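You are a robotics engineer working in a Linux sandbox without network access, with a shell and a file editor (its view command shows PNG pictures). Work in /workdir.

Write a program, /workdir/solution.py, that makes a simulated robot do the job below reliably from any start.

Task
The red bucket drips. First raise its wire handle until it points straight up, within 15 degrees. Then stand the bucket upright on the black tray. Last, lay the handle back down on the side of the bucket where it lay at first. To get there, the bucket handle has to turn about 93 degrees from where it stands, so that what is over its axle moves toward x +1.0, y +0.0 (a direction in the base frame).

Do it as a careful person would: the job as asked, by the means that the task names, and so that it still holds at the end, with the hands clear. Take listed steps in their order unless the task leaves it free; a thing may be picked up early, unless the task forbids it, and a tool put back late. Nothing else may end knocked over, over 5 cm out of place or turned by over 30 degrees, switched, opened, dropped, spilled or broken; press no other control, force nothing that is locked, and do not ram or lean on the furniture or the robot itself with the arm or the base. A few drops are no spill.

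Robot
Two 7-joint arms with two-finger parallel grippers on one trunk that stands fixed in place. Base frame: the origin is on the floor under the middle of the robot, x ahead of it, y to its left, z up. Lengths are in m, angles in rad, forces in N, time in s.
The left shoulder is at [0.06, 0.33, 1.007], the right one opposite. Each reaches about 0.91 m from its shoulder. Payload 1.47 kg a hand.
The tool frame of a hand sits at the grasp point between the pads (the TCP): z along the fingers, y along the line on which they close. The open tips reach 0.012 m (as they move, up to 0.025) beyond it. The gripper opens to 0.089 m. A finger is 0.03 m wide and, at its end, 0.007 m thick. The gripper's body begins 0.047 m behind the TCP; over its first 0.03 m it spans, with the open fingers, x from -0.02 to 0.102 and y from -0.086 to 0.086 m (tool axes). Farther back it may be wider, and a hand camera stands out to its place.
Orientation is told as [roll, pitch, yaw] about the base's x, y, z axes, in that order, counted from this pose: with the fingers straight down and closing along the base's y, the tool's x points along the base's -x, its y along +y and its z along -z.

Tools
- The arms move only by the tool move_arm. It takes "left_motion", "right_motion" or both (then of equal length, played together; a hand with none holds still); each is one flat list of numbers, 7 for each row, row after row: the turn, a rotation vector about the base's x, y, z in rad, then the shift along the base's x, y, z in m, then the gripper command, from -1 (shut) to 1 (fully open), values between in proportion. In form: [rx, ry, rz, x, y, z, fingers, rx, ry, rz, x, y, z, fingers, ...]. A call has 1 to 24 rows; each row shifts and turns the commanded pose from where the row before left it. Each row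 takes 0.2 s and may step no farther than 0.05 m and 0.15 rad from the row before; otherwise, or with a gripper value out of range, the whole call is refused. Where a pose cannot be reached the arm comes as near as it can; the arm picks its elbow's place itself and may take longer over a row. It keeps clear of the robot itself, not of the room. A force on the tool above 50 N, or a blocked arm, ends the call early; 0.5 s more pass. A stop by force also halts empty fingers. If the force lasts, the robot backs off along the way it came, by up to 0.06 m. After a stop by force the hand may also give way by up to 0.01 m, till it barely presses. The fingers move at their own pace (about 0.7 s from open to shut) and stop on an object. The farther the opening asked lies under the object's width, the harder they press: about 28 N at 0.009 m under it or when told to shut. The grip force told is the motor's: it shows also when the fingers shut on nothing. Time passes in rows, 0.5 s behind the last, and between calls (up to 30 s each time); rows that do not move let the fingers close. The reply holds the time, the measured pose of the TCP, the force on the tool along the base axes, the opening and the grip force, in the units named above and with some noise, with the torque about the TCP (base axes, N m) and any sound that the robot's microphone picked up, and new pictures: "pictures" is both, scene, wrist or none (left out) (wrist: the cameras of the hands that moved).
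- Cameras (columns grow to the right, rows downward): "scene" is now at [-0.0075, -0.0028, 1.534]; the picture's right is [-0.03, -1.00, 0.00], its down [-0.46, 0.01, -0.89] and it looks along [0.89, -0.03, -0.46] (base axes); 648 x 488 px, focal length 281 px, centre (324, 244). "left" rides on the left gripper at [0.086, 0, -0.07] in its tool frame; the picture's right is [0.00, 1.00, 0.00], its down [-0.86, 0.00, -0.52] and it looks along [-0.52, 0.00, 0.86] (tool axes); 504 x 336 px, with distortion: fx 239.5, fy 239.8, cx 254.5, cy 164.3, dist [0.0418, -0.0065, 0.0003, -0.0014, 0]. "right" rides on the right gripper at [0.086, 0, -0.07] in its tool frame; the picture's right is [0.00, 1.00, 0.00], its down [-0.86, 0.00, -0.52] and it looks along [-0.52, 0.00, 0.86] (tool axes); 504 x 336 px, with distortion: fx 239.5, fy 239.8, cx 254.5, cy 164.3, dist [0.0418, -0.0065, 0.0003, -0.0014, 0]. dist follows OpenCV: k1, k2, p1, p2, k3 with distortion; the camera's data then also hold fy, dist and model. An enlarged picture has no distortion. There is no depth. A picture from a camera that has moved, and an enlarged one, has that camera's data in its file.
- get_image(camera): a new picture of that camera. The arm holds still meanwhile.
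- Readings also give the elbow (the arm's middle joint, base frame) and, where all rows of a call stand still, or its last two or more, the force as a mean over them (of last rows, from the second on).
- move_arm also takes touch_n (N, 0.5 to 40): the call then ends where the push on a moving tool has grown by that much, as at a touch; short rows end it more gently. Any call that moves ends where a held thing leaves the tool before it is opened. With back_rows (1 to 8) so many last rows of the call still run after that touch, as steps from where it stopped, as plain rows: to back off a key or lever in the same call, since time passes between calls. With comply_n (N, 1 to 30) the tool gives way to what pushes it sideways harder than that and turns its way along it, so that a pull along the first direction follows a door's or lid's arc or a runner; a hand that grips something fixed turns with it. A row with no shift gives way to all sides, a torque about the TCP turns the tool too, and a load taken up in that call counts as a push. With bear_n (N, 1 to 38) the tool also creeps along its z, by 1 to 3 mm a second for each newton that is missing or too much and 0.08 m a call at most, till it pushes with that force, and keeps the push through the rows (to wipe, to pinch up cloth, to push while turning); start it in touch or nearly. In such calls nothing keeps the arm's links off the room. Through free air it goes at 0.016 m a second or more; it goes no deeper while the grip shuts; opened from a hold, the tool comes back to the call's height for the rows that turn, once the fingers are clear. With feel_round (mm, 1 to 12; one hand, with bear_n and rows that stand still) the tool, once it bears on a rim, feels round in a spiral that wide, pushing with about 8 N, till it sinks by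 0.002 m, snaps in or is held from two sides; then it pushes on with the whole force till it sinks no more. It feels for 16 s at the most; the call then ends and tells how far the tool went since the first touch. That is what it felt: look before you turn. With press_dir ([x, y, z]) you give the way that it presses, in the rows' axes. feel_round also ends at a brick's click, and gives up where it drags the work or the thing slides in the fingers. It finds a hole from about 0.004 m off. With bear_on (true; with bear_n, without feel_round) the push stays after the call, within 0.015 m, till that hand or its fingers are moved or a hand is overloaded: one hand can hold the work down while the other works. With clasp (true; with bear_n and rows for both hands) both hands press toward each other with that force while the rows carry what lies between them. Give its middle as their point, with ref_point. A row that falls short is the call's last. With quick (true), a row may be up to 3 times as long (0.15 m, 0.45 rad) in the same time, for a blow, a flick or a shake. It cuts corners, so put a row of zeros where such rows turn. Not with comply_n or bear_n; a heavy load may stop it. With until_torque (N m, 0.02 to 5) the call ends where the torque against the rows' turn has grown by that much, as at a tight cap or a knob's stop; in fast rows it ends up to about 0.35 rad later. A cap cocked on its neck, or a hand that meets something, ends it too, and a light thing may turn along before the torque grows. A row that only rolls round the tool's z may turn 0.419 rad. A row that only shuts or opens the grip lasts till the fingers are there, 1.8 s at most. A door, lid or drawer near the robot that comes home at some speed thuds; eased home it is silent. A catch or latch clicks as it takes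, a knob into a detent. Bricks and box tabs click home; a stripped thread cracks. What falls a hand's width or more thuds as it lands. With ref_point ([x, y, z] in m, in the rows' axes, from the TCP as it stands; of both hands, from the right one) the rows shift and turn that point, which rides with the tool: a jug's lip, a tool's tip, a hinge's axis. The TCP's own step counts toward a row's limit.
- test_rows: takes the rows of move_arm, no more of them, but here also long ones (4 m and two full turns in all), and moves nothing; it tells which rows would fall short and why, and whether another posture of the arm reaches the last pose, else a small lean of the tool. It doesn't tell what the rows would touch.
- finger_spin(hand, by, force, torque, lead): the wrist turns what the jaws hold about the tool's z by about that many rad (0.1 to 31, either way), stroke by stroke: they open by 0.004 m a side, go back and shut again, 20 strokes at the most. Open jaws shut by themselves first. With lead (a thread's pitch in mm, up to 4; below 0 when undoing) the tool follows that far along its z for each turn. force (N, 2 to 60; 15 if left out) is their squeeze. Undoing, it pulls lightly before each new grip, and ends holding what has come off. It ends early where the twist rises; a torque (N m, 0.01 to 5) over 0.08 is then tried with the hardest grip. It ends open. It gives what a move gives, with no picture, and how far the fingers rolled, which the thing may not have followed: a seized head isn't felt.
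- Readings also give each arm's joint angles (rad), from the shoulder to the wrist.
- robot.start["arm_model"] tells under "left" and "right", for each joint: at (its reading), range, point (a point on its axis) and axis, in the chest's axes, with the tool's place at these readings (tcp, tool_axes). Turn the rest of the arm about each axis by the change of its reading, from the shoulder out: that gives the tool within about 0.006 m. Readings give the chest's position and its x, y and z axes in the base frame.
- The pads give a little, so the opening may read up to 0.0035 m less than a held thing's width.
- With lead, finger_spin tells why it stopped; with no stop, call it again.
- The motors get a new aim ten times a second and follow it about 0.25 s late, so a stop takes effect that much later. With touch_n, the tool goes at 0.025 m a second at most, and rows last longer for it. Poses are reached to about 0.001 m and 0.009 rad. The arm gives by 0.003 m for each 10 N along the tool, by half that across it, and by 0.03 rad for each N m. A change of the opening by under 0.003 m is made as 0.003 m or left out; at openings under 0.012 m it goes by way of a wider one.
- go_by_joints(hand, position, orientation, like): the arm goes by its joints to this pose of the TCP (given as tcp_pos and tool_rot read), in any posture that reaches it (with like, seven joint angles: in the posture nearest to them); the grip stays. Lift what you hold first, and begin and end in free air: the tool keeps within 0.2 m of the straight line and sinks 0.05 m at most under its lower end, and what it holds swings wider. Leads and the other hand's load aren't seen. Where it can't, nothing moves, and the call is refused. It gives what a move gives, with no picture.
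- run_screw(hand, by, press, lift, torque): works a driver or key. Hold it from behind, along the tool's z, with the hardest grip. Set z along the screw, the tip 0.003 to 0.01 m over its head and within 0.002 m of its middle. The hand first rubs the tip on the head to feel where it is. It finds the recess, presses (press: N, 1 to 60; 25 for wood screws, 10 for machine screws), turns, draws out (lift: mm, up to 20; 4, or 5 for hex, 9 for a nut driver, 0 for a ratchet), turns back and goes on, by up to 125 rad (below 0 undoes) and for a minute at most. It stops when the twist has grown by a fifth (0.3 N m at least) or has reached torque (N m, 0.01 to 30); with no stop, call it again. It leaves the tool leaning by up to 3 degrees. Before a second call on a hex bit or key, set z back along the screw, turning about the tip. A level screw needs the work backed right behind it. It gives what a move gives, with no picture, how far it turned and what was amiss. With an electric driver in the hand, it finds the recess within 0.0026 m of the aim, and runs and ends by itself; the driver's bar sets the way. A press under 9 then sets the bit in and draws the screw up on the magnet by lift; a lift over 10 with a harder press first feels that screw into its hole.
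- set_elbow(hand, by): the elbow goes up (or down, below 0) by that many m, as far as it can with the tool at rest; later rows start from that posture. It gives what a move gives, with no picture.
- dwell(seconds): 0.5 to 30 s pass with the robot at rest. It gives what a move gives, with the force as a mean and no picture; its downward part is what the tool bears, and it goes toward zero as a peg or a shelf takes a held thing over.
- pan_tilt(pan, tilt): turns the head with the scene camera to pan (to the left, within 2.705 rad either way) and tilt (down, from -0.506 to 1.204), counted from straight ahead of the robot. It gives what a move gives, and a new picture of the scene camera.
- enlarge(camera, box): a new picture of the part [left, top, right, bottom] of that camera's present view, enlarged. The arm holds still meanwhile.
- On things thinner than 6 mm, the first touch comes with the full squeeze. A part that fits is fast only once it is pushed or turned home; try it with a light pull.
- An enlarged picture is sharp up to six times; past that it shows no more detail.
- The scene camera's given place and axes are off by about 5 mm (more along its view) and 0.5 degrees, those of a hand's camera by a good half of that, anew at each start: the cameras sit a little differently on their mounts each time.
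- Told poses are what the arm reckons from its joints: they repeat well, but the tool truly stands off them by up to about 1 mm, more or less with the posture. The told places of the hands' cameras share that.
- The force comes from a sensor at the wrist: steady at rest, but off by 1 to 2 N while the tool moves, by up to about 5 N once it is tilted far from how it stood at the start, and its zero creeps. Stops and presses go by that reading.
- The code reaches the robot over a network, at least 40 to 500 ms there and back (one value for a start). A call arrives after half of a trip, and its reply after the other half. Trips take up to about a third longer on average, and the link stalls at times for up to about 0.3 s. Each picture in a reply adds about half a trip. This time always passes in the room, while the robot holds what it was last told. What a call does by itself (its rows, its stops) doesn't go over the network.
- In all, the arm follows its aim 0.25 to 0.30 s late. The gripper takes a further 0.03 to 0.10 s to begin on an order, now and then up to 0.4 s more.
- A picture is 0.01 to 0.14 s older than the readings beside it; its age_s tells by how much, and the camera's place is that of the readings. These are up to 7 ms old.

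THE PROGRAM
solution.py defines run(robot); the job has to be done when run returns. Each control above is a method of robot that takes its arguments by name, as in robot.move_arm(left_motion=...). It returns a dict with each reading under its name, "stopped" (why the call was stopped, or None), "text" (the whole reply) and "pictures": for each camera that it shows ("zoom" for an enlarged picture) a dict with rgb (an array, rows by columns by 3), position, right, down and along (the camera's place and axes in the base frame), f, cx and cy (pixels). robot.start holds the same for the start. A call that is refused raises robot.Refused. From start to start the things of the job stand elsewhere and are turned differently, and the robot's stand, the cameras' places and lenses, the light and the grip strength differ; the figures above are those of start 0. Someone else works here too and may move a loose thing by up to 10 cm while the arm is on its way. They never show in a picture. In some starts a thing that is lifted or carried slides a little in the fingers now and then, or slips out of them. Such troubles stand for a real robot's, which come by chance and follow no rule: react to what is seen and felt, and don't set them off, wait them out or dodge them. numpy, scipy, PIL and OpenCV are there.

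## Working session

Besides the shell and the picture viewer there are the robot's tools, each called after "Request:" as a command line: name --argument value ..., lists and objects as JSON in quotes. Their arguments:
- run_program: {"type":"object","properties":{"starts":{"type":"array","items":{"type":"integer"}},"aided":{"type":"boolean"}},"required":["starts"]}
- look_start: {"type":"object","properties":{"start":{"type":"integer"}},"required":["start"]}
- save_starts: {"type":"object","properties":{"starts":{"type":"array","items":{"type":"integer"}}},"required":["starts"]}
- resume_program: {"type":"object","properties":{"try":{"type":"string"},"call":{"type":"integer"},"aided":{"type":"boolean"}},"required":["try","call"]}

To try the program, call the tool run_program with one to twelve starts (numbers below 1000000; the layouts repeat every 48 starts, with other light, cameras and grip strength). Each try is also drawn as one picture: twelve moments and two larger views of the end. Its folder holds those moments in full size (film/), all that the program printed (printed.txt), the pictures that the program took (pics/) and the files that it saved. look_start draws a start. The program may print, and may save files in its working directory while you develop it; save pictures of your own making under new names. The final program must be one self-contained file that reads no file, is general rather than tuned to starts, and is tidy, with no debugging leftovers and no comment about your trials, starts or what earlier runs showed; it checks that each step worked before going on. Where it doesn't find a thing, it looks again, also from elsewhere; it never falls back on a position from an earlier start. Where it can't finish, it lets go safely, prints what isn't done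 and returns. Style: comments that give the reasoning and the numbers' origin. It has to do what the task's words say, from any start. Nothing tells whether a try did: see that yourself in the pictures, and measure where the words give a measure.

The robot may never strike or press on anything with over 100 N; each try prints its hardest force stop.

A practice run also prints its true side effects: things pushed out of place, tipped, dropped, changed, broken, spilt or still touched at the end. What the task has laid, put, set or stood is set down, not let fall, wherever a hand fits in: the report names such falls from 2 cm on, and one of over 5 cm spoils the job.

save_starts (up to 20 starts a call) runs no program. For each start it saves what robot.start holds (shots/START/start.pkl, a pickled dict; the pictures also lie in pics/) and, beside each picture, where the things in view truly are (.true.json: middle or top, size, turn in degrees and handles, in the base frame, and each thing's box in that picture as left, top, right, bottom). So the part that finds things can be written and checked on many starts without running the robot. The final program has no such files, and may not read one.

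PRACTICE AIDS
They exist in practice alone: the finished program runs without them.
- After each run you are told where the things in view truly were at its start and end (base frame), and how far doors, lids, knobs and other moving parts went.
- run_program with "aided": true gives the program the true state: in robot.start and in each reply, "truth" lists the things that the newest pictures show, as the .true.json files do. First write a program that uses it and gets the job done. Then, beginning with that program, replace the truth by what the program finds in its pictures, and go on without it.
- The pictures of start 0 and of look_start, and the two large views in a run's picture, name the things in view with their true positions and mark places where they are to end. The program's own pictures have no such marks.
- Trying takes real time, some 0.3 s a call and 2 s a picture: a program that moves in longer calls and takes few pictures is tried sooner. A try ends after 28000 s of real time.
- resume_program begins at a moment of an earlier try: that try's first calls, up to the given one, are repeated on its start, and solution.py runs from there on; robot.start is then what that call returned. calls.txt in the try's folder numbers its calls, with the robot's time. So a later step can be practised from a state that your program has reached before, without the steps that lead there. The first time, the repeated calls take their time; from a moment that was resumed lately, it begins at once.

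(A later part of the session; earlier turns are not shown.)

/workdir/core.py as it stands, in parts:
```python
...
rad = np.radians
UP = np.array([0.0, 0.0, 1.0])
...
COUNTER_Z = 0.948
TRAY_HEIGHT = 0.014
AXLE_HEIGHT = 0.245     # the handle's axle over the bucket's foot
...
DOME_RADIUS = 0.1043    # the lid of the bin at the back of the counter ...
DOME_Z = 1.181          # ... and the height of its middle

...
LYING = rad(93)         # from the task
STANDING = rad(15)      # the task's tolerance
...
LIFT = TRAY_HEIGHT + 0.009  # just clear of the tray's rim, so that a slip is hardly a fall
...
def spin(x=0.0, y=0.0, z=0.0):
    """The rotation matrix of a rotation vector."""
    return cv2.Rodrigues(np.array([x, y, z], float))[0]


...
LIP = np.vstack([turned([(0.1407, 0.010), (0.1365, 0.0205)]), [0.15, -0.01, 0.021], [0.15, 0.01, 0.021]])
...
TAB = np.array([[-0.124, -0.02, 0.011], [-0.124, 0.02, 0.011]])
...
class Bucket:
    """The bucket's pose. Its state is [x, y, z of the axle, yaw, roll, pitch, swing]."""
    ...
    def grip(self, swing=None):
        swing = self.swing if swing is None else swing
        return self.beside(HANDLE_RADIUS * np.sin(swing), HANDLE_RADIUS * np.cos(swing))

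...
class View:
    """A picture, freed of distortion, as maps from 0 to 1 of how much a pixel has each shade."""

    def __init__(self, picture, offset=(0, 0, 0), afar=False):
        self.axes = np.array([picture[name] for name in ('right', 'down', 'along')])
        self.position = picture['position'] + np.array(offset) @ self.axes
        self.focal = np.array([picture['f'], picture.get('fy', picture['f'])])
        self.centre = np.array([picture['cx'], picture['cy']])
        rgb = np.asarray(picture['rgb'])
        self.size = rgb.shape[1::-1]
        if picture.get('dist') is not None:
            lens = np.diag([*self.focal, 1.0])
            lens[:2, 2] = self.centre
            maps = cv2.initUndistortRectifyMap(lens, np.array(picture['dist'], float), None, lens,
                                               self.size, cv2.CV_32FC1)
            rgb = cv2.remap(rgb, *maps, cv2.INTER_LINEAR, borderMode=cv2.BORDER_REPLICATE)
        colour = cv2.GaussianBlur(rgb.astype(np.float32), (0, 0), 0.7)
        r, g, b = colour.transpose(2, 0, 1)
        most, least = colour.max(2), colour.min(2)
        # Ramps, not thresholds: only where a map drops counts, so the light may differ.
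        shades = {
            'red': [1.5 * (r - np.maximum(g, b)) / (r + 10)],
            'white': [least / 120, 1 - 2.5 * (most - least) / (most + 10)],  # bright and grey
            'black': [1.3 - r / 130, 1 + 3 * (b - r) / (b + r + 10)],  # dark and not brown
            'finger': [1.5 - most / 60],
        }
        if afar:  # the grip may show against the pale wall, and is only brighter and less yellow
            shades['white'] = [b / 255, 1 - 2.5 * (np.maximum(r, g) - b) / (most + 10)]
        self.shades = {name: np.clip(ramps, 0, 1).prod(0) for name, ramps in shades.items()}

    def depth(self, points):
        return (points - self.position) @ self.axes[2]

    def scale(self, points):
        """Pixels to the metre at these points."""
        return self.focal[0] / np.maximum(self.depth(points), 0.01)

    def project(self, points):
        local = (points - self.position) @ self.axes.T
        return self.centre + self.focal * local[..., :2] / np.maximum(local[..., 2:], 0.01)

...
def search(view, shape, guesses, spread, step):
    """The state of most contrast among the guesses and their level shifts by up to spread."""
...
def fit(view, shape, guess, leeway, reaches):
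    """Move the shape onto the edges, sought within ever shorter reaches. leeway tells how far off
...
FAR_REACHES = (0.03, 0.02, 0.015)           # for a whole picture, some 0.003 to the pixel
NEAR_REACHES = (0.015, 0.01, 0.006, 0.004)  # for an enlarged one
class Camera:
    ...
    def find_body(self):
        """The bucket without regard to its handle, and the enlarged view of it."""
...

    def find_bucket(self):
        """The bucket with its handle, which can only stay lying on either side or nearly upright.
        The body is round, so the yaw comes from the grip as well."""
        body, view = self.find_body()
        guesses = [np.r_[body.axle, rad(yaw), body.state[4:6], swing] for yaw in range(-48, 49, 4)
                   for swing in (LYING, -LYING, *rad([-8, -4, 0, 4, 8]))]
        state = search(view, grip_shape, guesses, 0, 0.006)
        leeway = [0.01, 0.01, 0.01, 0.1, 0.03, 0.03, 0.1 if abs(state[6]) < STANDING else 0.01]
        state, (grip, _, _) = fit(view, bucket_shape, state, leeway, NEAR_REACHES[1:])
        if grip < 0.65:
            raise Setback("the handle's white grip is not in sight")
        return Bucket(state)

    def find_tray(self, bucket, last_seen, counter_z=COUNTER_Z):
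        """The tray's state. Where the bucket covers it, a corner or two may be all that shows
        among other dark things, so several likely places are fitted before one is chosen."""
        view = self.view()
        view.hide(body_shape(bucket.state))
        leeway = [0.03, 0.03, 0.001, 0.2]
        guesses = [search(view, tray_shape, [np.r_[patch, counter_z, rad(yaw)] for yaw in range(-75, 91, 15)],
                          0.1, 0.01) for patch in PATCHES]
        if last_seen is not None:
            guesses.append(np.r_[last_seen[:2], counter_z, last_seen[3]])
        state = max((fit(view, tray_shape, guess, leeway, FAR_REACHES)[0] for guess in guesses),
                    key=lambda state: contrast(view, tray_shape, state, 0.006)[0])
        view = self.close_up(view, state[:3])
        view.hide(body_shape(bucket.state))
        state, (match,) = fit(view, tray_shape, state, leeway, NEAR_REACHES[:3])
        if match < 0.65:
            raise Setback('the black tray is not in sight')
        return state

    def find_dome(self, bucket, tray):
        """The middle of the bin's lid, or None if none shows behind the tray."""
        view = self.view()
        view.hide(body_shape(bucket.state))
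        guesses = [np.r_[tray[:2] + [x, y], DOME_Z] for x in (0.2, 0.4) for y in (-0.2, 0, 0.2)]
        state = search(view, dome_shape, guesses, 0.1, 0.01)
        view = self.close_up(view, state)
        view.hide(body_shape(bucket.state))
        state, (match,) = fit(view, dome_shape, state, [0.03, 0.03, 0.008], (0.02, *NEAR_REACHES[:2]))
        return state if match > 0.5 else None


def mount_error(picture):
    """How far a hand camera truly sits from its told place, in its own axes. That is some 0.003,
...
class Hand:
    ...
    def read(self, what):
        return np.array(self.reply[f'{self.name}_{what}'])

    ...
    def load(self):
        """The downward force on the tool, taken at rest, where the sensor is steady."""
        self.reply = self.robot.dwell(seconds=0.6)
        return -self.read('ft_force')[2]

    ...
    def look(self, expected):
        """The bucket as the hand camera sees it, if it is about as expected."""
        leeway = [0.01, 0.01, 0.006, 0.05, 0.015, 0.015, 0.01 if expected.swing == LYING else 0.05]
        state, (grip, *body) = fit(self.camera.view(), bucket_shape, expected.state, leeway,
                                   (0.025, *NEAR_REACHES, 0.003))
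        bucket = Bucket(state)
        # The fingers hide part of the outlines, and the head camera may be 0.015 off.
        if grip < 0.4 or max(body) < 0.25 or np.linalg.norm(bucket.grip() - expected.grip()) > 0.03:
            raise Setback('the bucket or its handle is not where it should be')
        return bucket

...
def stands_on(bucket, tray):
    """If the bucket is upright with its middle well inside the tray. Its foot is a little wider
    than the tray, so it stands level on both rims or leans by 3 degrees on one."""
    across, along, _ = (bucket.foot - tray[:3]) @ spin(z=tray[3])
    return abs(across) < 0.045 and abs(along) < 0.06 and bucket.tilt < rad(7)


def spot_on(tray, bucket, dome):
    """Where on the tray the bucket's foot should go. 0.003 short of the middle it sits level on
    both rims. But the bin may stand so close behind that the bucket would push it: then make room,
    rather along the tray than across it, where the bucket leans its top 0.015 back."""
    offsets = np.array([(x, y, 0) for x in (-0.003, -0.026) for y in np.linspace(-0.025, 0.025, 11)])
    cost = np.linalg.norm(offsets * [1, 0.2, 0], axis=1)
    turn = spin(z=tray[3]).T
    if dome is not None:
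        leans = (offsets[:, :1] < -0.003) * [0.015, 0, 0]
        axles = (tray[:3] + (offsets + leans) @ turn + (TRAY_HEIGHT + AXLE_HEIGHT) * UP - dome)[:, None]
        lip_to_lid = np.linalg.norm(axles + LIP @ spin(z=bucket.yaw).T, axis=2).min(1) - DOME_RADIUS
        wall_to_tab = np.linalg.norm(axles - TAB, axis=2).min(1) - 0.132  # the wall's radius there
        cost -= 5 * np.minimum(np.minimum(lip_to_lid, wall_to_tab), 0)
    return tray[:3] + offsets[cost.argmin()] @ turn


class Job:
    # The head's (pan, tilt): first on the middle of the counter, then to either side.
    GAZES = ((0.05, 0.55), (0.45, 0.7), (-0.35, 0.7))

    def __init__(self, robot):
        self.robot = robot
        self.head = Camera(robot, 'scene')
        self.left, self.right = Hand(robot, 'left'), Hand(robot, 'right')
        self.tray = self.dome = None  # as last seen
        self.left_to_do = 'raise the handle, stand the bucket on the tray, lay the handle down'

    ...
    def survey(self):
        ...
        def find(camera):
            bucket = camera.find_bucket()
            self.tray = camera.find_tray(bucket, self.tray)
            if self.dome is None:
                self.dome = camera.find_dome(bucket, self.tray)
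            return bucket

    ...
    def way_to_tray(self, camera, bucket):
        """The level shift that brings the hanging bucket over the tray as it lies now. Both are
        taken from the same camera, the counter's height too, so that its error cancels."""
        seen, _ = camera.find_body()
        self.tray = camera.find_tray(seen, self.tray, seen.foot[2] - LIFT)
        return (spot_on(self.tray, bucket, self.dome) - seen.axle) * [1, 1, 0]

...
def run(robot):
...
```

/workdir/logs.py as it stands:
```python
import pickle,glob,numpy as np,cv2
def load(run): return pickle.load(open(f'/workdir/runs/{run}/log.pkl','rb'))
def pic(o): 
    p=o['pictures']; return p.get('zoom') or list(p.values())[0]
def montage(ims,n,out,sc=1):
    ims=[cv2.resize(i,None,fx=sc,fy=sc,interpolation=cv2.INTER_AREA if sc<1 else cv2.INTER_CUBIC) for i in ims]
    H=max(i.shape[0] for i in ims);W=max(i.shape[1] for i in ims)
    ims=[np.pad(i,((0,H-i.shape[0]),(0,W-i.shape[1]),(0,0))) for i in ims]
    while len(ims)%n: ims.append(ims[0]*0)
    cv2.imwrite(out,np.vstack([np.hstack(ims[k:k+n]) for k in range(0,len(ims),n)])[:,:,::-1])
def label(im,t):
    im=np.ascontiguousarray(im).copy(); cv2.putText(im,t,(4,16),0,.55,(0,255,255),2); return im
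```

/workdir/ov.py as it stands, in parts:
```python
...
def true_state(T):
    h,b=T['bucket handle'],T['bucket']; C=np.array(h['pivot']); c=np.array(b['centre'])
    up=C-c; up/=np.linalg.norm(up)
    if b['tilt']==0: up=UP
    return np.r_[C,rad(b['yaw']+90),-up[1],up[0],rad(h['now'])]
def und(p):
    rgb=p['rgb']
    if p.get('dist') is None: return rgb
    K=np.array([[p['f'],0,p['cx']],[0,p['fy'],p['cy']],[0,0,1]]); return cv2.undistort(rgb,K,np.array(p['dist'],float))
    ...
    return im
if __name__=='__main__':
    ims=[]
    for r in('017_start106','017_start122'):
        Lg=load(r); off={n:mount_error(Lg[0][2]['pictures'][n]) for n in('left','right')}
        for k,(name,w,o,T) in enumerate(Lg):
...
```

```bash
cd /workdir && cat ov.py | head -30; cat > vv.py <<'E'
from ov import *
import sys
def crop(run,k,afar):
    Lg=load(run); name,w,o,T=Lg[k]; p=pic(o)
    cam=[n for n in o['pictures']][0]
    off=mount_error(Lg[0][2]['pictures'][cam]) if cam in('left','right') else (0,0,0)
    v=View(p,off,afar); t=true_state(T); c=v.project(Bucket(t).grip()); h=int(v.scale(Bucket(t).grip())*.085)
    im=und(p) if p.get('dist') is not None else p['rgb']
    def cut(i):
        i=np.pad(i,((400,400),(400,400),(0,0))); x,y=c.astype(int)+400
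        return cv2.resize(i[y-h:y+h,x-h:x+h],(330,330),interpolation=cv2.INTER_CUBIC)
    return label(cut(im),f'{run[9:]} {k}'),cut(np.repeat((v.shades['white']*255).astype(np.uint8)[...,None],3,2))
if __name__=='__main__':
    L=[crop(*a) for a in eval(sys.argv[1])]
    montage([l[0] for l in L]+[l[1] for l in L],len(L),'v/vv.png')
E
python3 vv.py "[('018_start119',39,False),('018_start164',83,True),('018_start164',89,True),('018_start164',92,True),('018_start164',110,False)]"
```

```text
from logs import *
from core import *
import core
def true_state(T):
    h,b=T['bucket handle'],T['bucket']; C=np.array(h['pivot']); c=np.array(b['centre'])
    up=C-c; up/=np.linalg.norm(up)
    if b['tilt']==0: up=UP
    return np.r_[C,rad(b['yaw']+90),-up[1],up[0],rad(h['now'])]
def und(p):
    rgb=p['rgb']
    if p.get('dist') is None: return rgb
    K=np.array([[p['f'],0,p['cx']],[0,p['fy'],p['cy']],[0,0,1]]); return cv2.undistort(rgb,K,np.array(p['dist'],float))
def over(p,off,st,shape=bucket_shape,sc=2):
    v=View(p,off); im=cv2.resize(und(p),None,fx=sc,fy=sc,interpolation=cv2.INTER_CUBIC); parts=shape(st)
    for line,(pts,sh,_) in zip(outlines(v,parts),parts):
        for q in v.project(line.marks(pts)):
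            if np.all(abs(q)<3000): cv2.circle(im,tuple(np.round(((q+.5)*sc-.5)*16).astype(int)),28,(0,255,0),-1,cv2.LINE_AA,4)
    return im
if __name__=='__main__':
    ims=[]
    for r in('017_start106','017_start122'):
        Lg=load(r); off={n:mount_error(Lg[0][2]['pictures'][n]) for n in('left','right')}
        for k,(name,w,o,T) in enumerate(Lg):
            if name=='get_image' and w in('carry/straighten/look','raise_handle/straighten/look'):
                (n,p),=o['pictures'].items(); ims.append(label(over(p,off[n],true_state(T)),r+w))
    montage(ims,2,'v/m1.png')
```

View /workdir/v/vv.png

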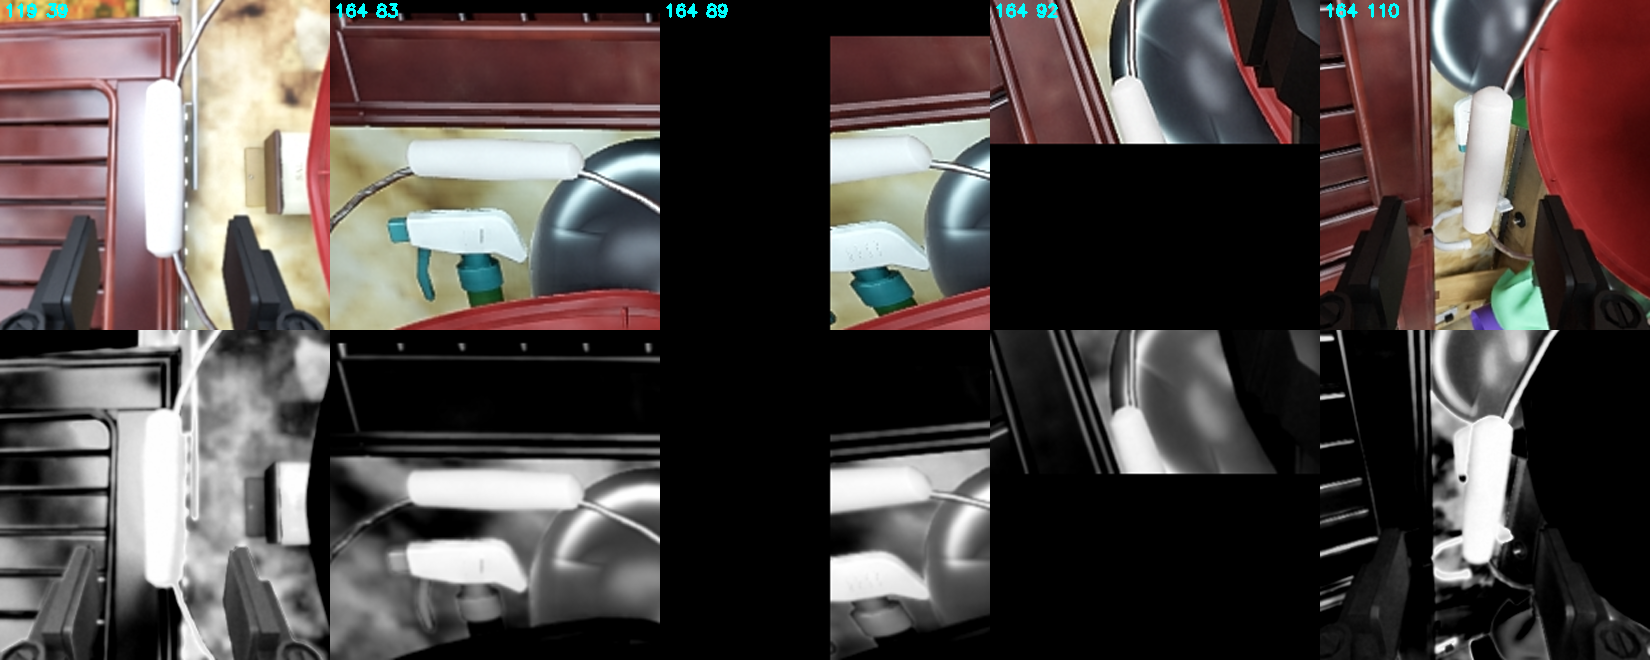

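```bash
cd /workdir && cat > cal3.py <<'E'
from ov import *
import glob,sys
from multiprocessing import Pool
np.set_printoptions(precision=2,suppress=True,linewidth=200)
D=[];H=[]
for r in sorted(glob.glob('runs/01[6-9]_*'))+sorted(glob.glob('runs/02*')):
    try: Lg=load(r[5:])
    except FileNotFoundError: continue
    if not Lg[-1][3]: continue
    off={n:mount_error(Lg[0][2]['pictures'][n]) for n in('left','right')}
    for k,(name,w,o,T) in enumerate(Lg[:66 if r.endswith('016_start36') else 150]):
        if name=='get_image' and w.endswith('look'):
            (n,p),=o['pictures'].items(); t=true_state(T)
            if r.endswith('164') and k==98: continue
            D.append((w[:-5]+('' if t[6]<.3 else '66' if t[6]<1.4 else '93'),View(p,off[n]),t,und(p)))
        if name=='enlarge' and w=='survey/find_bucket/find_body' and pic(o)['position'][2]>1.5:
            p=pic(o); t=true_state(T); v=View(p)
            if r.endswith('164') and k==89: continue
            b,_=fit(v,body_shape,np.r_[t[:3],0,0,0,0],[0.03, 0.03, 0.015, 0.01, 0.03, 0.03, 0.01],NEAR_REACHES)
            H.append(('head'+('93' if t[6]>1 else 'tray' if t[1]>0.05 else ''),v,t,p['rgb'],Bucket(b)))
c=lambda x:np.clip(x,0,1)
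def W(kind,rgb):
    col=cv2.GaussianBlur(rgb.astype(np.float32),(0,0),.7); r,g,b=col.transpose(2,0,1); most,least=col.max(2),col.min(2)
    grey=c(1-2.5*(most-least)/(most+10)); cool=c(1-2.5*(np.maximum(r,g)-b)/(most+10))
    A=c(least/120)*grey; B=c(b/255)*cool
    return eval(kind).astype(np.float32)
def ev(kind):
    E={}; F={}; rng=np.random.default_rng(0)
    def look(v,g): return fit(v,bucket_shape,g,[0.01,0.01,0.006,0.05,0.015,0.015,0.01 if g[6]>1.4 else .05],(0.025,*NEAR_REACHES,0.003))
    for w,v,t,rgb in D:
        v.shades['white']=W(kind,rgb); b=Bucket(t)
        g=t+rng.normal(size=7)*[.005,.005,.005,.03,.005,.005,.02 if t[6]<1.4 else 0]
        st,m=look(v,g); a=Bucket(st)
        E.setdefault(w,[]).append(np.r_[m[0],max(m[1:]),np.degrees(a.yaw-b.yaw),np.degrees(a.swing-a.plumb-b.swing+b.plumb),(a.grip()-b.grip())*1000])
        an=rng.uniform(0,7); g=t+np.r_[rng.uniform(.03,.1)*np.array([np.cos(an),np.sin(an)]),0,0,0,0,0]
        st,m=look(v,g); a=Bucket(st)
        if np.linalg.norm(a.grip()-Bucket(g).grip())<.03 and np.linalg.norm(a.grip()-b.grip())>.008: F.setdefault('moved',[]).append([m[0],max(m[1:])])
    for w,v,t,rgb,body in H:
        v.shades['white']=W(kind,rgb)
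        guesses = [np.r_[body.axle, rad(yaw), body.state[4:6], swing] for yaw in range(-48, 49, 4) for swing in (LYING, -LYING, *rad([-8, -4, 0, 4, 8]))]
        st = search(v, grip_shape, guesses, 0, 0.006)
        st, m = fit(v, bucket_shape, st, [0.01, 0.01, 0.01, 0.1, 0.03, 0.03, 0.1 if abs(st[6]) < STANDING else 0.01], NEAR_REACHES[1:])
        a,b=Bucket(st),Bucket(t)
        E.setdefault(w,[]).append(np.r_[m[0],max(m[1:]),np.degrees(a.yaw-b.yaw),np.degrees(a.swing-a.plumb-b.swing+b.plumb),0,0,0])
    return kind,E,F
if __name__=='__main__':
    for par,E,F in Pool().imap(ev,sys.argv[1:]):
        print(par)
        for w,e in sorted(E.items()): e=np.array(e); print(f'   {w:24s} {len(e):2d} grip {e[:,0].min():.2f} {e[:,0].mean():.2f} body {e[:,1].min():.2f}',np.sqrt(np.mean(e[:,2:]**2,0)).round(1),abs(e[:,2:4]).max(0).round(1))
        f=np.array(F['moved']); print('   false',len(f),[(a,b,int(((f[:,0]>a)&(f[:,1]>b)).sum())) for a,b in((.4,.25),(.4,.45),(.5,.45),(.6,.45))])
E
time python3 cal3.py A B A+B "A+(b/200)**2*cool" "(c(least/120)+(least/220)**3)*grey"
```

```text
A
   carry                    42 grip 0.31 0.68 body 0.79 [1.7 1.  2.4 2.3 1.3] [4.3 2.5]
   carry/straighten         14 grip 0.71 0.84 body 0.59 [1.7 0.8 1.9 3.1 1.3] [2.7 1.4]
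   head                     22 grip 0.30 0.88 body 0.65 [14.7 20.1  0.   0.   0. ] [52.4 94. ]
   head93                   35 grip 0.34 0.94 body 0.62 [11.2 15.5  0.   0.   0. ] [49.3 91.8]
   headtray                 22 grip 0.20 0.70 body 0.57 [ 9.6 20.1  0.   0.   0. ] [36.9 93.6]
   lay_handle               16 grip 0.63 0.83 body 0.73 [0.7 0.8 1.2 1.1 1.4] [1.3 1.7]
   lay_handle66             16 grip 0.93 0.98 body 0.80 [0.3 0.4 0.8 1.1 1. ] [0.8 1. ]
   raise_handle/straighten  14 grip 0.84 0.92 body 0.74 [0.7 0.4 1.7 2.1 1.4] [1.4 0.9]
   raise_handle66           17 grip 0.91 0.94 body 0.79 [0.4 0.4 1.5 1.7 1.3] [0.8 0.8]
   raise_handle93           34 grip 0.95 0.98 body 0.60 [0.5 0.4 1.3 1.3 0.5] [1.4 0.9]
   false 126 [(0.4, 0.25, 14), (0.4, 0.45, 5), (0.5, 0.45, 2), (0.6, 0.45, 0)]
B
   carry                    42 grip 0.51 0.77 body 0.79 [1.7 1.2 3.1 2.2 1.5] [4.4 3.1]
   carry/straighten         14 grip 0.80 0.90 body 0.53 [1.5 1.4 3.3 2.5 1.5] [2.6 3. ]
   head                     22 grip 0.20 0.93 body 0.69 [11.9 19.8  0.   0.   0. ] [54.6 92.8]
   head93                   35 grip 0.30 0.97 body 0.63 [ 8.1 15.7  0.   0.   0. ] [47.8 92.7]
   headtray                 22 grip 0.19 0.82 body 0.54 [ 9.7 20.1  0.   0.   0. ] [42.6 94. ]
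   lay_handle               16 grip 0.76 0.87 body 0.77 [0.6 0.6 1.7 1.3 0.9] [1.  1.4]
   lay_handle66             16 grip 0.78 0.94 body 0.80 [0.3 0.4 1.2 1.6 0.9] [0.5 0.9]
   raise_handle/straighten  14 grip 0.73 0.88 body 0.74 [0.8 0.4 2.1 2.5 1.7] [1.6 0.9]
   raise_handle66           17 grip 0.84 0.91 body 0.80 [0.4 0.4 2.  2.1 1.6] [0.9 0.7]
   raise_handle93           34 grip 0.99 0.99 body 0.59 [0.4 0.3 2.6 1.9 0.5] [1.  0.7]
   false 127 [(0.4, 0.25, 13), (0.4, 0.45, 7), (0.5, 0.45, 3), (0.6, 0.45, 1)]
A+B
   carry                    42 grip 0.53 0.78 body 0.79 [1.7 1.  2.4 2.3 1.3] [4.3 2.9]
   carry/straighten         14 grip 0.80 0.89 body 0.53 [1.6 1.  2.5 2.6 1.4] [2.6 2.4]
   head                     22 grip 0.32 0.95 body 0.65 [11.3 20.   0.   0.   0. ] [52.4 94. ]
   head93                   35 grip 0.35 0.97 body 0.63 [ 7.4 15.7  0.   0.   0. ] [43.8 92.9]
   headtray                 22 grip 0.30 0.77 body 0.56 [11.9 20.2  0.   0.   0. ] [43.7 94.2]
   lay_handle               16 grip 0.80 0.89 body 0.77 [0.6 0.7 0.9 1.  1.1] [1.1 1.5]
   lay_handle66             16 grip 0.95 0.98 body 0.80 [0.3 0.4 1.  1.3 0.9] [0.6 0.9]
   raise_handle/straighten  14 grip 0.92 0.95 body 0.72 [0.7 0.4 1.9 2.3 1.5] [1.5 0.9]
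   raise_handle66           17 grip 0.93 0.97 body 0.80 [0.4 0.4 1.7 1.8 1.4] [0.8 0.8]
   raise_handle93           34 grip 0.97 0.99 body 0.59 [0.5 0.4 1.8 1.5 0.5] [1.3 0.8]
   false 122 [(0.4, 0.25, 19), (0.4, 0.45, 9), (0.5, 0.45, 5), (0.6, 0.45, 0)]
A+(b/200)**2*cool
   carry                    42 grip 0.64 0.86 body 0.79 [1.6 1.2 3.1 2.1 1.5] [4.2 3.2]
   carry/straighten         14 grip 0.82 0.91 body 0.63 [1.6 1.4 3.7 2.3 1.5] [2.7 2.9]
   head                     22 grip 0.32 0.95 body 0.65 [11.4 20.1  0.   0.   0. ] [52.4 94. ]
   head93                   35 grip 0.35 0.97 body 0.63 [ 7.4 15.7  0.   0.   0. ] [43.6 93.1]
   headtray                 22 grip 0.24 0.84 body 0.59 [ 8.5 20.   0.   0.   0. ] [36.9 93.6]
   lay_handle               16 grip 0.81 0.92 body 0.77 [0.6 0.6 1.6 1.2 1. ] [1.1 1.4]
   lay_handle66             16 grip 0.93 0.98 body 0.80 [0.2 0.4 1.3 1.6 0.9] [0.3 0.9]
   raise_handle/straighten  14 grip 0.91 0.94 body 0.74 [0.7 0.4 2.1 2.6 1.7] [1.6 0.9]
   raise_handle66           17 grip 0.88 0.96 body 0.80 [0.3 0.4 2.  2.  1.5] [0.8 0.8]
   raise_handle93           34 grip 0.99 0.99 body 0.59 [0.4 0.4 2.5 1.8 0.5] [1.  0.7]
   false 120 [(0.4, 0.25, 17), (0.4, 0.45, 6), (0.5, 0.45, 4), (0.6, 0.45, 0)]
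(c(least/120)+(least/220)**3)*grey
   carry                    42 grip 0.69 0.88 body 0.79 [1.6 1.3 3.2 1.8 1.5] [4.2 3.4]
   carry/straighten         14 grip 0.80 0.92 body 0.66 [1.5 1.3 3.4 2.  1.5] [2.6 2.7]
   head                     22 grip 0.30 0.94 body 0.67 [11.5 20.1  0.   0.   0. ] [52.3 94. ]
   head93                   35 grip 0.35 0.97 body 0.63 [ 7.3 15.8  0.   0.   0. ] [43.2 93.2]
   headtray                 22 grip 0.22 0.85 body 0.56 [ 8.5 20.   0.   0.   0. ] [36.9 93.7]
   lay_handle               16 grip 0.86 0.93 body 0.77 [0.6 0.6 1.9 1.4 1. ] [1.1 1.3]
   lay_handle66             16 grip 0.93 0.98 body 0.80 [0.2 0.4 1.3 1.6 0.9] [0.4 0.9]
   raise_handle/straighten  14 grip 0.85 0.93 body 0.74 [0.7 0.4 2.1 2.5 1.6] [1.6 0.9]
   raise_handle66           17 grip 0.89 0.95 body 0.80 [0.4 0.4 2.  2.  1.5] [0.9 0.8]
   raise_handle93           34 grip 0.99 0.99 body 0.59 [0.4 0.4 2.6 1.9 0.5] [1.  0.7]
   false 121 [(0.4, 0.25, 20), (0.4, 0.45, 7), (0.5, 0.45, 4), (0.6, 0.45, 0)]
real	0m40.523s
user	1m0.237s
sys	0m2.105s
```

```bash
cd /workdir && python3 - <<'E'
s=open('cal3.py').read()
s=s.replace("b,_=fit(v,body_shape,np.r_[t[:3],0,0,0,0],[0.03, 0.03, 0.015, 0.01, 0.03, 0.03, 0.01],NEAR_REACHES)","b,_=fit(v,body_shape,np.r_[t[:3],0,0,0,0],[0.03, 0.03, 0.015, 0.01, 0.03, 0.03, 0.01],FAR_REACHES+NEAR_REACHES); v.tag=(r,k)")
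s=s.replace("""        E.setdefault(w,[]).append(np.r_[m[0],max(m[1:]),np.degrees(a.yaw-b.yaw),np.degrees(a.swing-a.plumb-b.swing+b.plumb),0,0,0])""","""        E.setdefault(w,[]).append(np.r_[m[0],max(m[1:]),np.degrees(a.yaw-b.yaw),np.degrees(a.swing-a.plumb-b.swing+b.plumb),0,0,0])
        if m[0]<.7: print(kind,v.tag,E[w][-1][:4])""")
open('cal3.py','w').write(s)
E
python3 cal3.py B A+B | grep -v "^   [lrc]"
```

```text
A+B ('runs/016_start10', 79) [ 0.68  0.97  0.58 -0.37]
A+B ('runs/018_start119', 122) [ 0.52  0.99  2.82 -1.51]
A+B ('runs/018_start133', 75) [ 0.36  0.93  1.23 -1.06]
A+B ('runs/018_start139', 87) [ 0.46  0.92 30.47 -6.01]
A+B ('runs/018_start164', 83) [ 0.55  0.99  9.71 -2.67]
A+B ('runs/018_start164', 86) [ 0.68  0.99  2.4  -1.71]
A+B ('runs/018_start164', 106) [ 0.55  0.99  9.23 -2.59]
B
   head                     22 grip 0.89 0.97 body 0.87 [2.5 0.4 0.  0.  0. ] [4.6 0.6]
   head93                   35 grip 0.97 0.99 body 0.84 [0.3 0.3 0.  0.  0. ] [0.7 0.9]
   headtray                 22 grip 0.64 0.86 body 0.90 [3.5 1.6 0.  0.  0. ] [8.8 2.7]
   false 127 [(0.4, 0.25, 13), (0.4, 0.45, 7), (0.5, 0.45, 3), (0.6, 0.45, 1)]
A+B
   head                     22 grip 0.96 0.98 body 0.87 [1.7 0.4 0.  0.  0. ] [3. 1.]
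   head93                   35 grip 0.97 0.99 body 0.84 [0.3 0.3 0.  0.  0. ] [0.7 0.9]
   headtray                 22 grip 0.36 0.80 body 0.90 [7.4 1.9 0.  0.  0. ] [30.5  6. ]
   false 122 [(0.4, 0.25, 19), (0.4, 0.45, 9), (0.5, 0.45, 5), (0.6, 0.45, 0)]
```

```bash
cd /workdir && python3 cal3.py "2*B" "(b/200)**2*cool" "(b/200)**2*cool**2" "(b/200)**3*cool" "(b/200)**2*grey" | grep -v "^   [lrcf]" | grep -v runs/; python3 cal3.py "A+2*B" "A+1.5*B" | grep -v "head\|runs/"
```

```text
2*B
   head                     22 grip 0.97 0.98 body 0.87 [2.7 0.4 0.  0.  0. ] [5.2 0.6]
   head93                   35 grip 0.97 0.99 body 0.83 [0.3 0.3 0.  0.  0. ] [0.7 0.9]
   headtray                 22 grip 0.66 0.87 body 0.90 [3.4 1.6 0.  0.  0. ] [8.5 2.7]
(b/200)**2*cool
   head                     22 grip 0.95 0.98 body 0.87 [3.6 0.5 0.  0.  0. ] [6.6 1. ]
   head93                   35 grip 0.99 0.99 body 0.83 [0.3 0.3 0.  0.  0. ] [0.6 0.9]
   headtray                 22 grip 0.76 0.92 body 0.90 [2.8 1.6 0.  0.  0. ] [6.3 2.6]
(b/200)**2*cool**2
   head                     22 grip 0.91 0.98 body 0.87 [4.1 0.6 0.  0.  0. ] [7.5 1.1]
   head93                   35 grip 0.99 0.99 body 0.84 [0.3 0.3 0.  0.  0. ] [0.7 0.9]
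   headtray                 22 grip 0.72 0.92 body 0.90 [2.7 1.6 0.  0.  0. ] [5.7 3. ]
(b/200)**3*cool
   head                     22 grip 0.86 0.96 body 0.87 [4.6 0.6 0.  0.  0. ] [7.6 1.2]
   head93                   35 grip 0.85 0.99 body 0.84 [0.3 0.3 0.  0.  0. ] [0.7 1. ]
   headtray                 22 grip 0.71 0.93 body 0.91 [2.6 1.8 0.  0.  0. ] [5.2 3.5]
(b/200)**2*grey
   head                     22 grip 0.91 0.97 body 0.87 [3.9 0.4 0.  0.  0. ] [7.8 0.8]
   head93                   35 grip 0.99 0.99 body 0.84 [0.3 0.3 0.  0.  0. ] [0.6 1. ]
   headtray                 22 grip 0.67 0.92 body 0.90 [2.5 1.6 0.  0.  0. ] [4.9 2.6]
A+2*B
   carry                    42 grip 0.57 0.83 body 0.79 [1.7 1.1 2.6 2.2 1.4] [4.2 2.9]
   carry/straighten         14 grip 0.83 0.90 body 0.53 [1.6 1.2 2.9 2.5 1.4] [2.7 2.6]
   lay_handle               16 grip 0.81 0.90 body 0.77 [0.6 0.6 1.1 1.1 1. ] [1.  1.5]
   lay_handle66             16 grip 0.95 0.98 body 0.80 [0.2 0.4 1.1 1.4 0.9] [0.5 0.9]
   raise_handle/straighten  14 grip 0.93 0.96 body 0.74 [0.7 0.4 2.  2.4 1.6] [1.6 0.9]
   raise_handle66           17 grip 0.93 0.97 body 0.80 [0.4 0.4 1.8 1.9 1.5] [0.9 0.8]
   raise_handle93           34 grip 0.97 0.99 body 0.59 [0.5 0.4 2.  1.6 0.5] [1.2 0.8]
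   false 121 [(0.4, 0.25, 21), (0.4, 0.45, 7), (0.5, 0.45, 5), (0.6, 0.45, 1)]
A+1.5*B
   carry                    42 grip 0.57 0.80 body 0.79 [1.7 1.1 2.6 2.3 1.4] [4.3 2.8]
   carry/straighten         14 grip 0.80 0.89 body 0.53 [1.6 1.1 2.8 2.5 1.4] [2.6 2.6]
   lay_handle               16 grip 0.80 0.90 body 0.77 [0.6 0.6 1.  1.  1. ] [1.1 1.5]
   lay_handle66             16 grip 0.95 0.99 body 0.80 [0.3 0.4 1.  1.4 0.9] [0.5 1. ]
   raise_handle/straighten  14 grip 0.93 0.95 body 0.74 [0.7 0.4 1.9 2.4 1.6] [1.5 0.9]
   raise_handle66           17 grip 0.93 0.97 body 0.80 [0.4 0.4 1.8 1.9 1.4] [0.9 0.8]
   raise_handle93           34 grip 0.97 0.99 body 0.59 [0.5 0.4 1.9 1.6 0.5] [1.2 0.8]
   false 122 [(0.4, 0.25, 18), (0.4, 0.45, 7), (0.5, 0.45, 4), (0.6, 0.45, 0)]
```

```bash
cd /workdir && python3 cal3.py "A+(b/255)**2*cool" "2*A+(b/200)**2*cool" | grep -v "head\|runs/"; grep -h dome_shape runs/018*/trace.txt | cut -c1-100
```

```text
A+(b/255)**2*cool
   carry                    42 grip 0.57 0.81 body 0.79 [1.7 1.1 2.8 2.2 1.4] [4.3 2.9]
   carry/straighten         14 grip 0.84 0.91 body 0.55 [1.6 1.3 3.2 2.4 1.5] [2.7 2.7]
   lay_handle               16 grip 0.81 0.91 body 0.77 [0.6 0.6 1.2 1.1 1. ] [1.  1.4]
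   lay_handle66             16 grip 0.93 0.98 body 0.80 [0.2 0.4 1.1 1.4 0.9] [0.5 0.9]
   raise_handle/straighten  14 grip 0.89 0.94 body 0.74 [0.7 0.4 2.  2.4 1.6] [1.5 0.9]
   raise_handle66           17 grip 0.91 0.96 body 0.80 [0.4 0.4 1.8 1.9 1.5] [0.8 0.8]
   raise_handle93           34 grip 0.97 0.99 body 0.59 [0.4 0.4 2.2 1.7 0.5] [1.  0.8]
   false 122 [(0.4, 0.25, 19), (0.4, 0.45, 7), (0.5, 0.45, 4), (0.6, 0.45, 1)]
2*A+(b/200)**2*cool
   carry                    42 grip 0.62 0.85 body 0.79 [1.7 1.1 2.8 2.3 1.4] [4.2 3. ]
   carry/straighten         14 grip 0.81 0.90 body 0.53 [1.6 1.2 3.  2.5 1.4] [2.7 2.7]
   lay_handle               16 grip 0.84 0.91 body 0.77 [0.6 0.6 1.1 1.1 1. ] [1.1 1.5]
   lay_handle66             16 grip 0.93 0.98 body 0.81 [0.3 0.4 1.1 1.4 0.9] [0.5 0.9]
   raise_handle/straighten  14 grip 0.89 0.94 body 0.74 [0.7 0.4 2.  2.4 1.6] [1.5 0.9]
   raise_handle66           17 grip 0.91 0.96 body 0.80 [0.4 0.4 1.8 1.9 1.4] [0.8 0.8]
   raise_handle93           34 grip 0.97 0.99 body 0.59 [0.5 0.4 2.  1.6 0.5] [1.1 0.8]
   false 121 [(0.4, 0.25, 19), (0.4, 0.45, 8), (0.5, 0.45, 6), (0.6, 0.45, 1)]
   fit#15 survey/find_dome dome_shape [ 905.9  247.5 1183.6] m [0.88]
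   fit#15 survey/find_dome dome_shape [ 858.5  294.6 1186.5] m [0.82]
   fit#15 survey/find_dome dome_shape [ 803.   338.  1185.5] m [0.85]
   fit#15 survey/find_dome dome_shape [ 908.4  294.8 1187.1] m [0.76]
   fit#15 survey/find_dome dome_shape [ 853.5  250.9 1187.2] m [0.84]
   fit#15 survey/find_dome dome_shape [ 855.2  293.3 1184.9] m [0.85]
   fit#25 survey/find_dome dome_shape [ 863.1  295.6 1188.6] m [0.73]
   fit#15 survey/find_dome dome_shape [ 902.1  297.4 1185.5] m [0.78]
```

```bash
cd /workdir && python3 - <<'E'
s=open('core.py').read()
def rep(a,b):
    global s
    assert s.count(a)==1,(s.count(a),a)
    s=s.replace(a,b)
a=s.index("        # Ramps, not thresholds"); b=s.index("    def depth(self")
s=s[:a]+'''
        def ramps(*values):  # not thresholds: only where a map drops counts, so the light may differ
            return np.clip(values, 0, 1).prod(0)

        self.shades = {
            'red': ramps(1.5 * (r - np.maximum(g, b)) / (r + 10)),
            'white': (b / 200) ** 2 * ramps(1 - 2.5 * (np.maximum(r, g) - b) / (most + 10)),  # not beige
            'black': ramps(1.3 - r / 130, 1 + 3 * (b - r) / (b + r + 10)),  # dark and not brown
            'finger': ramps(1.5 - most / 60),
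        }
        # From near, the grip's shaded side has to count too, so add whatever is grey and not dark.
        # From afar that would merge the grip with the pale wall.
        if not afar:
            self.shades['white'] += 2 * ramps(least / 120, 1 - 2.5 * (most - least) / (most + 10))

'''+s[b:]
rep('as maps from 0 to 1 of how much','as maps of how much')
rep('''DOME_Z = 1.181          # ... and the height of its middle''','''DOME_HEIGHT = 0.233     # ... and its middle over the counter''')
rep('''    def find_bucket(self):
        """The bucket with its handle, which can only stay lying on either side or nearly upright.
        The body is round, so the yaw comes from the grip as well."""
        body, view = self.find_body()
        guesses = [np.r_[body.axle, rad(yaw), body.state[4:6], swing] for yaw in range(-48, 49, 4)
                   for swing in (LYING, -LYING, *rad([-8, -4, 0, 4, 8]))]
        state = search(view, grip_shape, guesses, 0, 0.006)
''','''    def find_bucket(self, last_yaw):
        """The bucket with its handle, which can only stay lying on either side or nearly upright.
        The body is round, so the yaw comes from the grip as well. A raised grip hardly shows it,
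        so there the fit starts from the yaw last seen."""
        body, view = self.find_body()
        lying = [(rad(yaw), swing) for yaw in range(-48, 49, 4) for swing in (LYING, -LYING)]
        raised = [(last_yaw, rad(swing)) for swing in range(-10, 11, 2)]
        guesses = [np.r_[body.axle, yaw, body.state[4:6], swing] for yaw, swing in lying + raised]
        state = search(view, grip_shape, guesses, 0, 0.006)
''')
rep("if grip < 0.65:","if grip < 0.55:")
rep('''    def find_tray(self, bucket, last_seen, counter_z=COUNTER_Z):
        """The tray's state. Where the bucket covers it, a corner or two may be all that shows
        among other dark things, so several likely places are fitted before one is chosen."""
        view = self.view()
''','''    def find_tray(self, bucket, lifted, last_seen):
        """The tray's state. The counter is taken to lie so far under the bucket as that is lifted,
        so the camera's error is the same for both. Where the bucket covers the tray, a corner may
        be all that shows among other dark things, so several places are fitted and compared."""
        counter_z = bucket.foot[2] - lifted
        view = self.view()
''')
rep("guesses = [np.r_[tray[:2] + [x, y], DOME_Z] for x","guesses = [tray[:3] + [x, y, DOME_HEIGHT] for x")
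rep("if grip < 0.4 or max(body) < 0.25 or","if min(grip, max(body)) < 0.45 or")
rep('''            bucket = camera.find_bucket()
            self.tray = camera.find_tray(bucket, self.tray)
''','''            bucket = camera.find_bucket(self.yaw)
            placed = self.tray is not None and stands_on(bucket, self.tray)
            self.tray = camera.find_tray(bucket, TRAY_HEIGHT if placed else 0, self.tray)
            self.yaw = bucket.yaw
''')
rep('''        self.tray = self.dome = None  # as last seen
''','''        self.yaw, self.tray, self.dome = 0.0, None, None  # as last seen
''')
rep('''        """The level shift that brings the hanging bucket over the tray as it lies now. Both are
        taken from the same camera, the counter's height too, so that its error cancels."""
        seen, _ = camera.find_body()
        self.tray = camera.find_tray(seen, self.tray, seen.foot[2] - LIFT)
''','''        """The level shift that brings the hanging bucket over the tray as it lies now. Both are
        taken from the same camera, so that its error cancels."""
        seen, _ = camera.find_body()
        self.tray = camera.find_tray(seen, LIFT, self.tray)
''')
rep("abs(across) < 0.045 and","abs(across) < 0.05 and")
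a=s.index('def spot_on'); b=s.index('class Job')
s=s[:a]+'''def spot_on(tray, bucket, dome):
    """Where on the tray the bucket should go. 0.003 short of the middle it sits level on both rims.
    But the bin may stand so close behind that the bucket would push its lid or the tab on it:
    then make room, rather along the tray than across it, where the bucket comes to lean."""
    offsets = np.array([(x, y, 0) for x in (-0.003, -0.014, -0.022) for y in np.linspace(-0.025, 0.025, 11)])
    spots = tray[:3] + offsets @ spin(z=tray[3]).T
    cost = np.linalg.norm(offsets * [1, 0.2, 0], axis=1)
    if dome is not None:
        axles = spots[:, None] + (TRAY_HEIGHT + AXLE_HEIGHT) * UP - dome
        lip_to_lid = np.linalg.norm(axles + LIP @ spin(z=bucket.yaw).T, axis=2).min(1) - DOME_RADIUS
        wall_to_tab = np.linalg.norm(axles - TAB, axis=2).min(1) - 0.132  # the wall's radius there
        cost -= 3 * np.minimum(np.minimum(lip_to_lid, wall_to_tab), 0)
    return spots[cost.argmin()]


'''+s[b:]
open('core.py','w').write(s)
E
cat > t_surv.py <<'E'
# replay the head finders on logged (real) enlarged pictures
from ov import *
import glob
from multiprocessing import Pool
np.set_printoptions(precision=1,suppress=True,linewidth=200)
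U=np.r_[[1000]*3,[57.3]*4]
class Play:
    def __init__(s,Lg,k): s.L=Lg; s.k=k
    def nxt(s,name):
        n,w,o,T=s.L[s.k]; s.k+=1
        if n!=name: raise EOFError
        return o
    def get_image(s,camera): return s.nxt('get_image')
    def enlarge(s,camera,box): return s.nxt('enlarge')
def one(r):
    Lg=load(r[5:]); out=[]; yaw=0; tray=None; dome=None
    M=[]; f0=core.fit
    def f(*a):
        x=f0(*a); M.append(x[1][0]); return x
    core.fit=f
    for k,(name,w,o,T) in enumerate(Lg):
        if name=='get_image' and w=='survey/find_bucket/find_body' and 'scene' in o['pictures']:
            c=Camera(Play(Lg,k),'scene'); t=true_state(Lg[k+1][3]); line=f'{r[5:]} {k} '
            try:
                b=c.find_bucket(yaw); yaw=b.yaw; line+=f'm{M[-1]:.2f} yaw/swing {((b.state-t)*U)[[3,6]]}'
                tray=c.find_tray(b,TRAY_HEIGHT if tray is not None and stands_on(b,tray) else 0,tray)
                tt=np.array(T['serving tray']['centre']); line+=f' tray m{M[-1]:.2f} rel {((tray[:2]-b.foot[:2])-(tt[:2]-Bucket(t).foot[:2]))*1000}'
                if dome is None:
                    dome=c.find_dome(b,tray); T0=Lg[0][3]
                    off=np.array(T0['igniter button']['centre'][:2])-[.495,-.312]
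                    line+=f' dome rel {((dome[:2]-tray[:2])-(off+[.86,.295]-tt[:2]))*1000} spot {((spot_on(tray,b,dome)-tray[:3])@spin(z=tray[3]))[:2]*1000}'
            except Setback as e: line+=f' {e} {M[-1]:.2f}'
            except (EOFError,KeyError): pass
            out.append(line)
    core.fit=f0
    return out
if __name__=='__main__':
    for o in Pool().map(one,sorted(glob.glob('runs/018_*'))): print('\n'.join(o))
E
python3 t_surv.py
```

```text
018_start109 10 m0.99 yaw/swing [0.2 0.2] tray m0.97 rel [-0.2  1.3] dome rel [-12.9  -2.1] spot [-3.  0.]
018_start109 33 m1.00 yaw/swing [2.8 0.6] tray m0.97 rel [0.7 0.6]
018_start109 77 m0.92 yaw/swing [ 2.4 -0.8] tray m0.95 rel [1.  0.4]
018_start109 97 m1.00 yaw/swing [-0.3  0.1] tray m0.95 rel [0.7 0.4]
018_start119 10 m0.99 yaw/swing [-0.  -0.1] tray m0.97 rel [-0.7  0.7] dome rel [-12.   -2.6] spot [ -3. -20.]
018_start119 33 m0.99 yaw/swing [ 1.2 -1. ] tray m0.97 rel [-1.   0.9]
018_start119 47 m0.99 yaw/swing [ 1.6 -1.2] tray m0.96 rel [-1.1  0.9]
018_start119 61 m0.99 yaw/swing [ 1.7 -1.2] tray m0.96 rel [-1.1  0.9]
018_start119 75 m0.99 yaw/swing [ 1.7 -1.2] tray m0.97 rel [-1.2  0.8]
018_start119 121 m0.81 yaw/swing [ 0.3 -1.3] tray m0.98 rel [-0.3  0.4]
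018_start119 141 m0.99 yaw/swing [-0. -0.] tray m0.98 rel [-0.1  0.1]
018_start133 10 m0.99 yaw/swing [-0.5  0.1] tray m0.97 rel [2.9 0.1] dome rel [-9.2 -4.3] spot [ -3. -20.]
018_start133 32 m1.00 yaw/swing [ 0.6 -0.3] tray m0.97 rel [ 3.3 -0.3]
018_start133 74 m0.79 yaw/swing [-0.1 -1.3] tray m0.95 rel [0.6 0.2]
018_start133 94 m0.99 yaw/swing [-0.5 -0. ] tray m0.95 rel [0.5 0. ]
018_start139 10 m1.00 yaw/swing [-0.1  0.1] tray m0.97 rel [0.5 0.2] dome rel [-12.6  -2.1] spot [-22.  15.]
018_start139 33 m0.99 yaw/swing [2.5 0.1] tray m0.97 rel [ 1.1 -0.1]
018_start139 86 m0.99 yaw/swing [-0.5 -3.6] tray m0.90 rel [0.6 0.7]
018_start139 106 m0.99 yaw/swing [-0.4 -0.2] tray m0.90 rel [ 1.  -0.8]
018_start143 10 m1.00 yaw/swing [0.4 0.1] tray m0.97 rel [-1.6  0.8] dome rel [-11.9   0.1] spot [-3. -0.]
018_start143 33 m0.99 yaw/swing [2.7 0.1] tray m0.98 rel [-0.9  0.7]
018_start143 77 m0.95 yaw/swing [ 1.1 -1.3] tray m0.94 rel [1.3 0.2]
018_start143 97 m0.99 yaw/swing [0.4 0.1] tray m0.97 rel [1.9 0.1]
018_start164 10 m0.99 yaw/swing [0.1 0.2] tray m0.98 rel [-0.2  1.2] dome rel [-12.   -2.1] spot [-22. -20.]
018_start164 33 m1.00 yaw/swing [1.9 0.3] tray m0.98 rel [-0.   0.7]
018_start164 82 m0.91 yaw/swing [ 0.9 -3.4]
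018_start164 85 m0.69 yaw/swing [ 1.9 -3.3]
018_start164 88 m0.79 yaw/swing [ 2.5 -2. ]
018_start164 105 m0.93 yaw/swing [ 1.2 -3.5] tray m0.93 rel [1.1 3.2]
018_start164 125 m0.99 yaw/swing [ 0.3 -0.1] tray m0.93 rel [4.2 1. ]
018_start96 10 m0.99 yaw/swing [0.4 0.1] tray m0.93 rel [-0.3  0.3]
018_start96 15 m0.99 yaw/swing [0.4 0.2] tray m0.92 rel [1.  0.9]
018_start96 20 m0.99 yaw/swing [0.5 0.2] tray m0.95 rel [-2.1  0.5] dome rel [-18.2   0.4] spot [ -3. -20.]
018_start96 43 m0.97 yaw/swing [ 1.7 -0.6] tray m0.93 rel [-0.1  0.2]
018_start96 48 m0.96 yaw/swing [3.6 0.3] tray m0.91 rel [1.1 0.6]
018_start96 53 m0.97 yaw/swing [ 3.4 -0.3] tray m0.94 rel [-2.2 -0.4]
018_start96 101 m1.00 yaw/swing [ 0.1 -1.7] tray m0.98 rel [3.7 0.8]
018_start96 121 m1.00 yaw/swing [-0.   0.1] tray m0.97 rel [3.2 0.1]
018_start98 10 m0.99 yaw/swing [-0.1  0.2] tray m0.92 rel [3.9 2.7] dome rel [-11.3  -5.7] spot [-14. -25.]
018_start98 33 m0.99 yaw/swing [1.7 0.3] tray m0.94 rel [4.3 2.2]
018_start98 78 m0.95 yaw/swing [ 0.1 -2.3] tray m0.88 rel [4.6 1.2]
018_start98 98 m0.99 yaw/swing [-0.4 -0.1] tray m0.90 rel [5.1 0.9]
```

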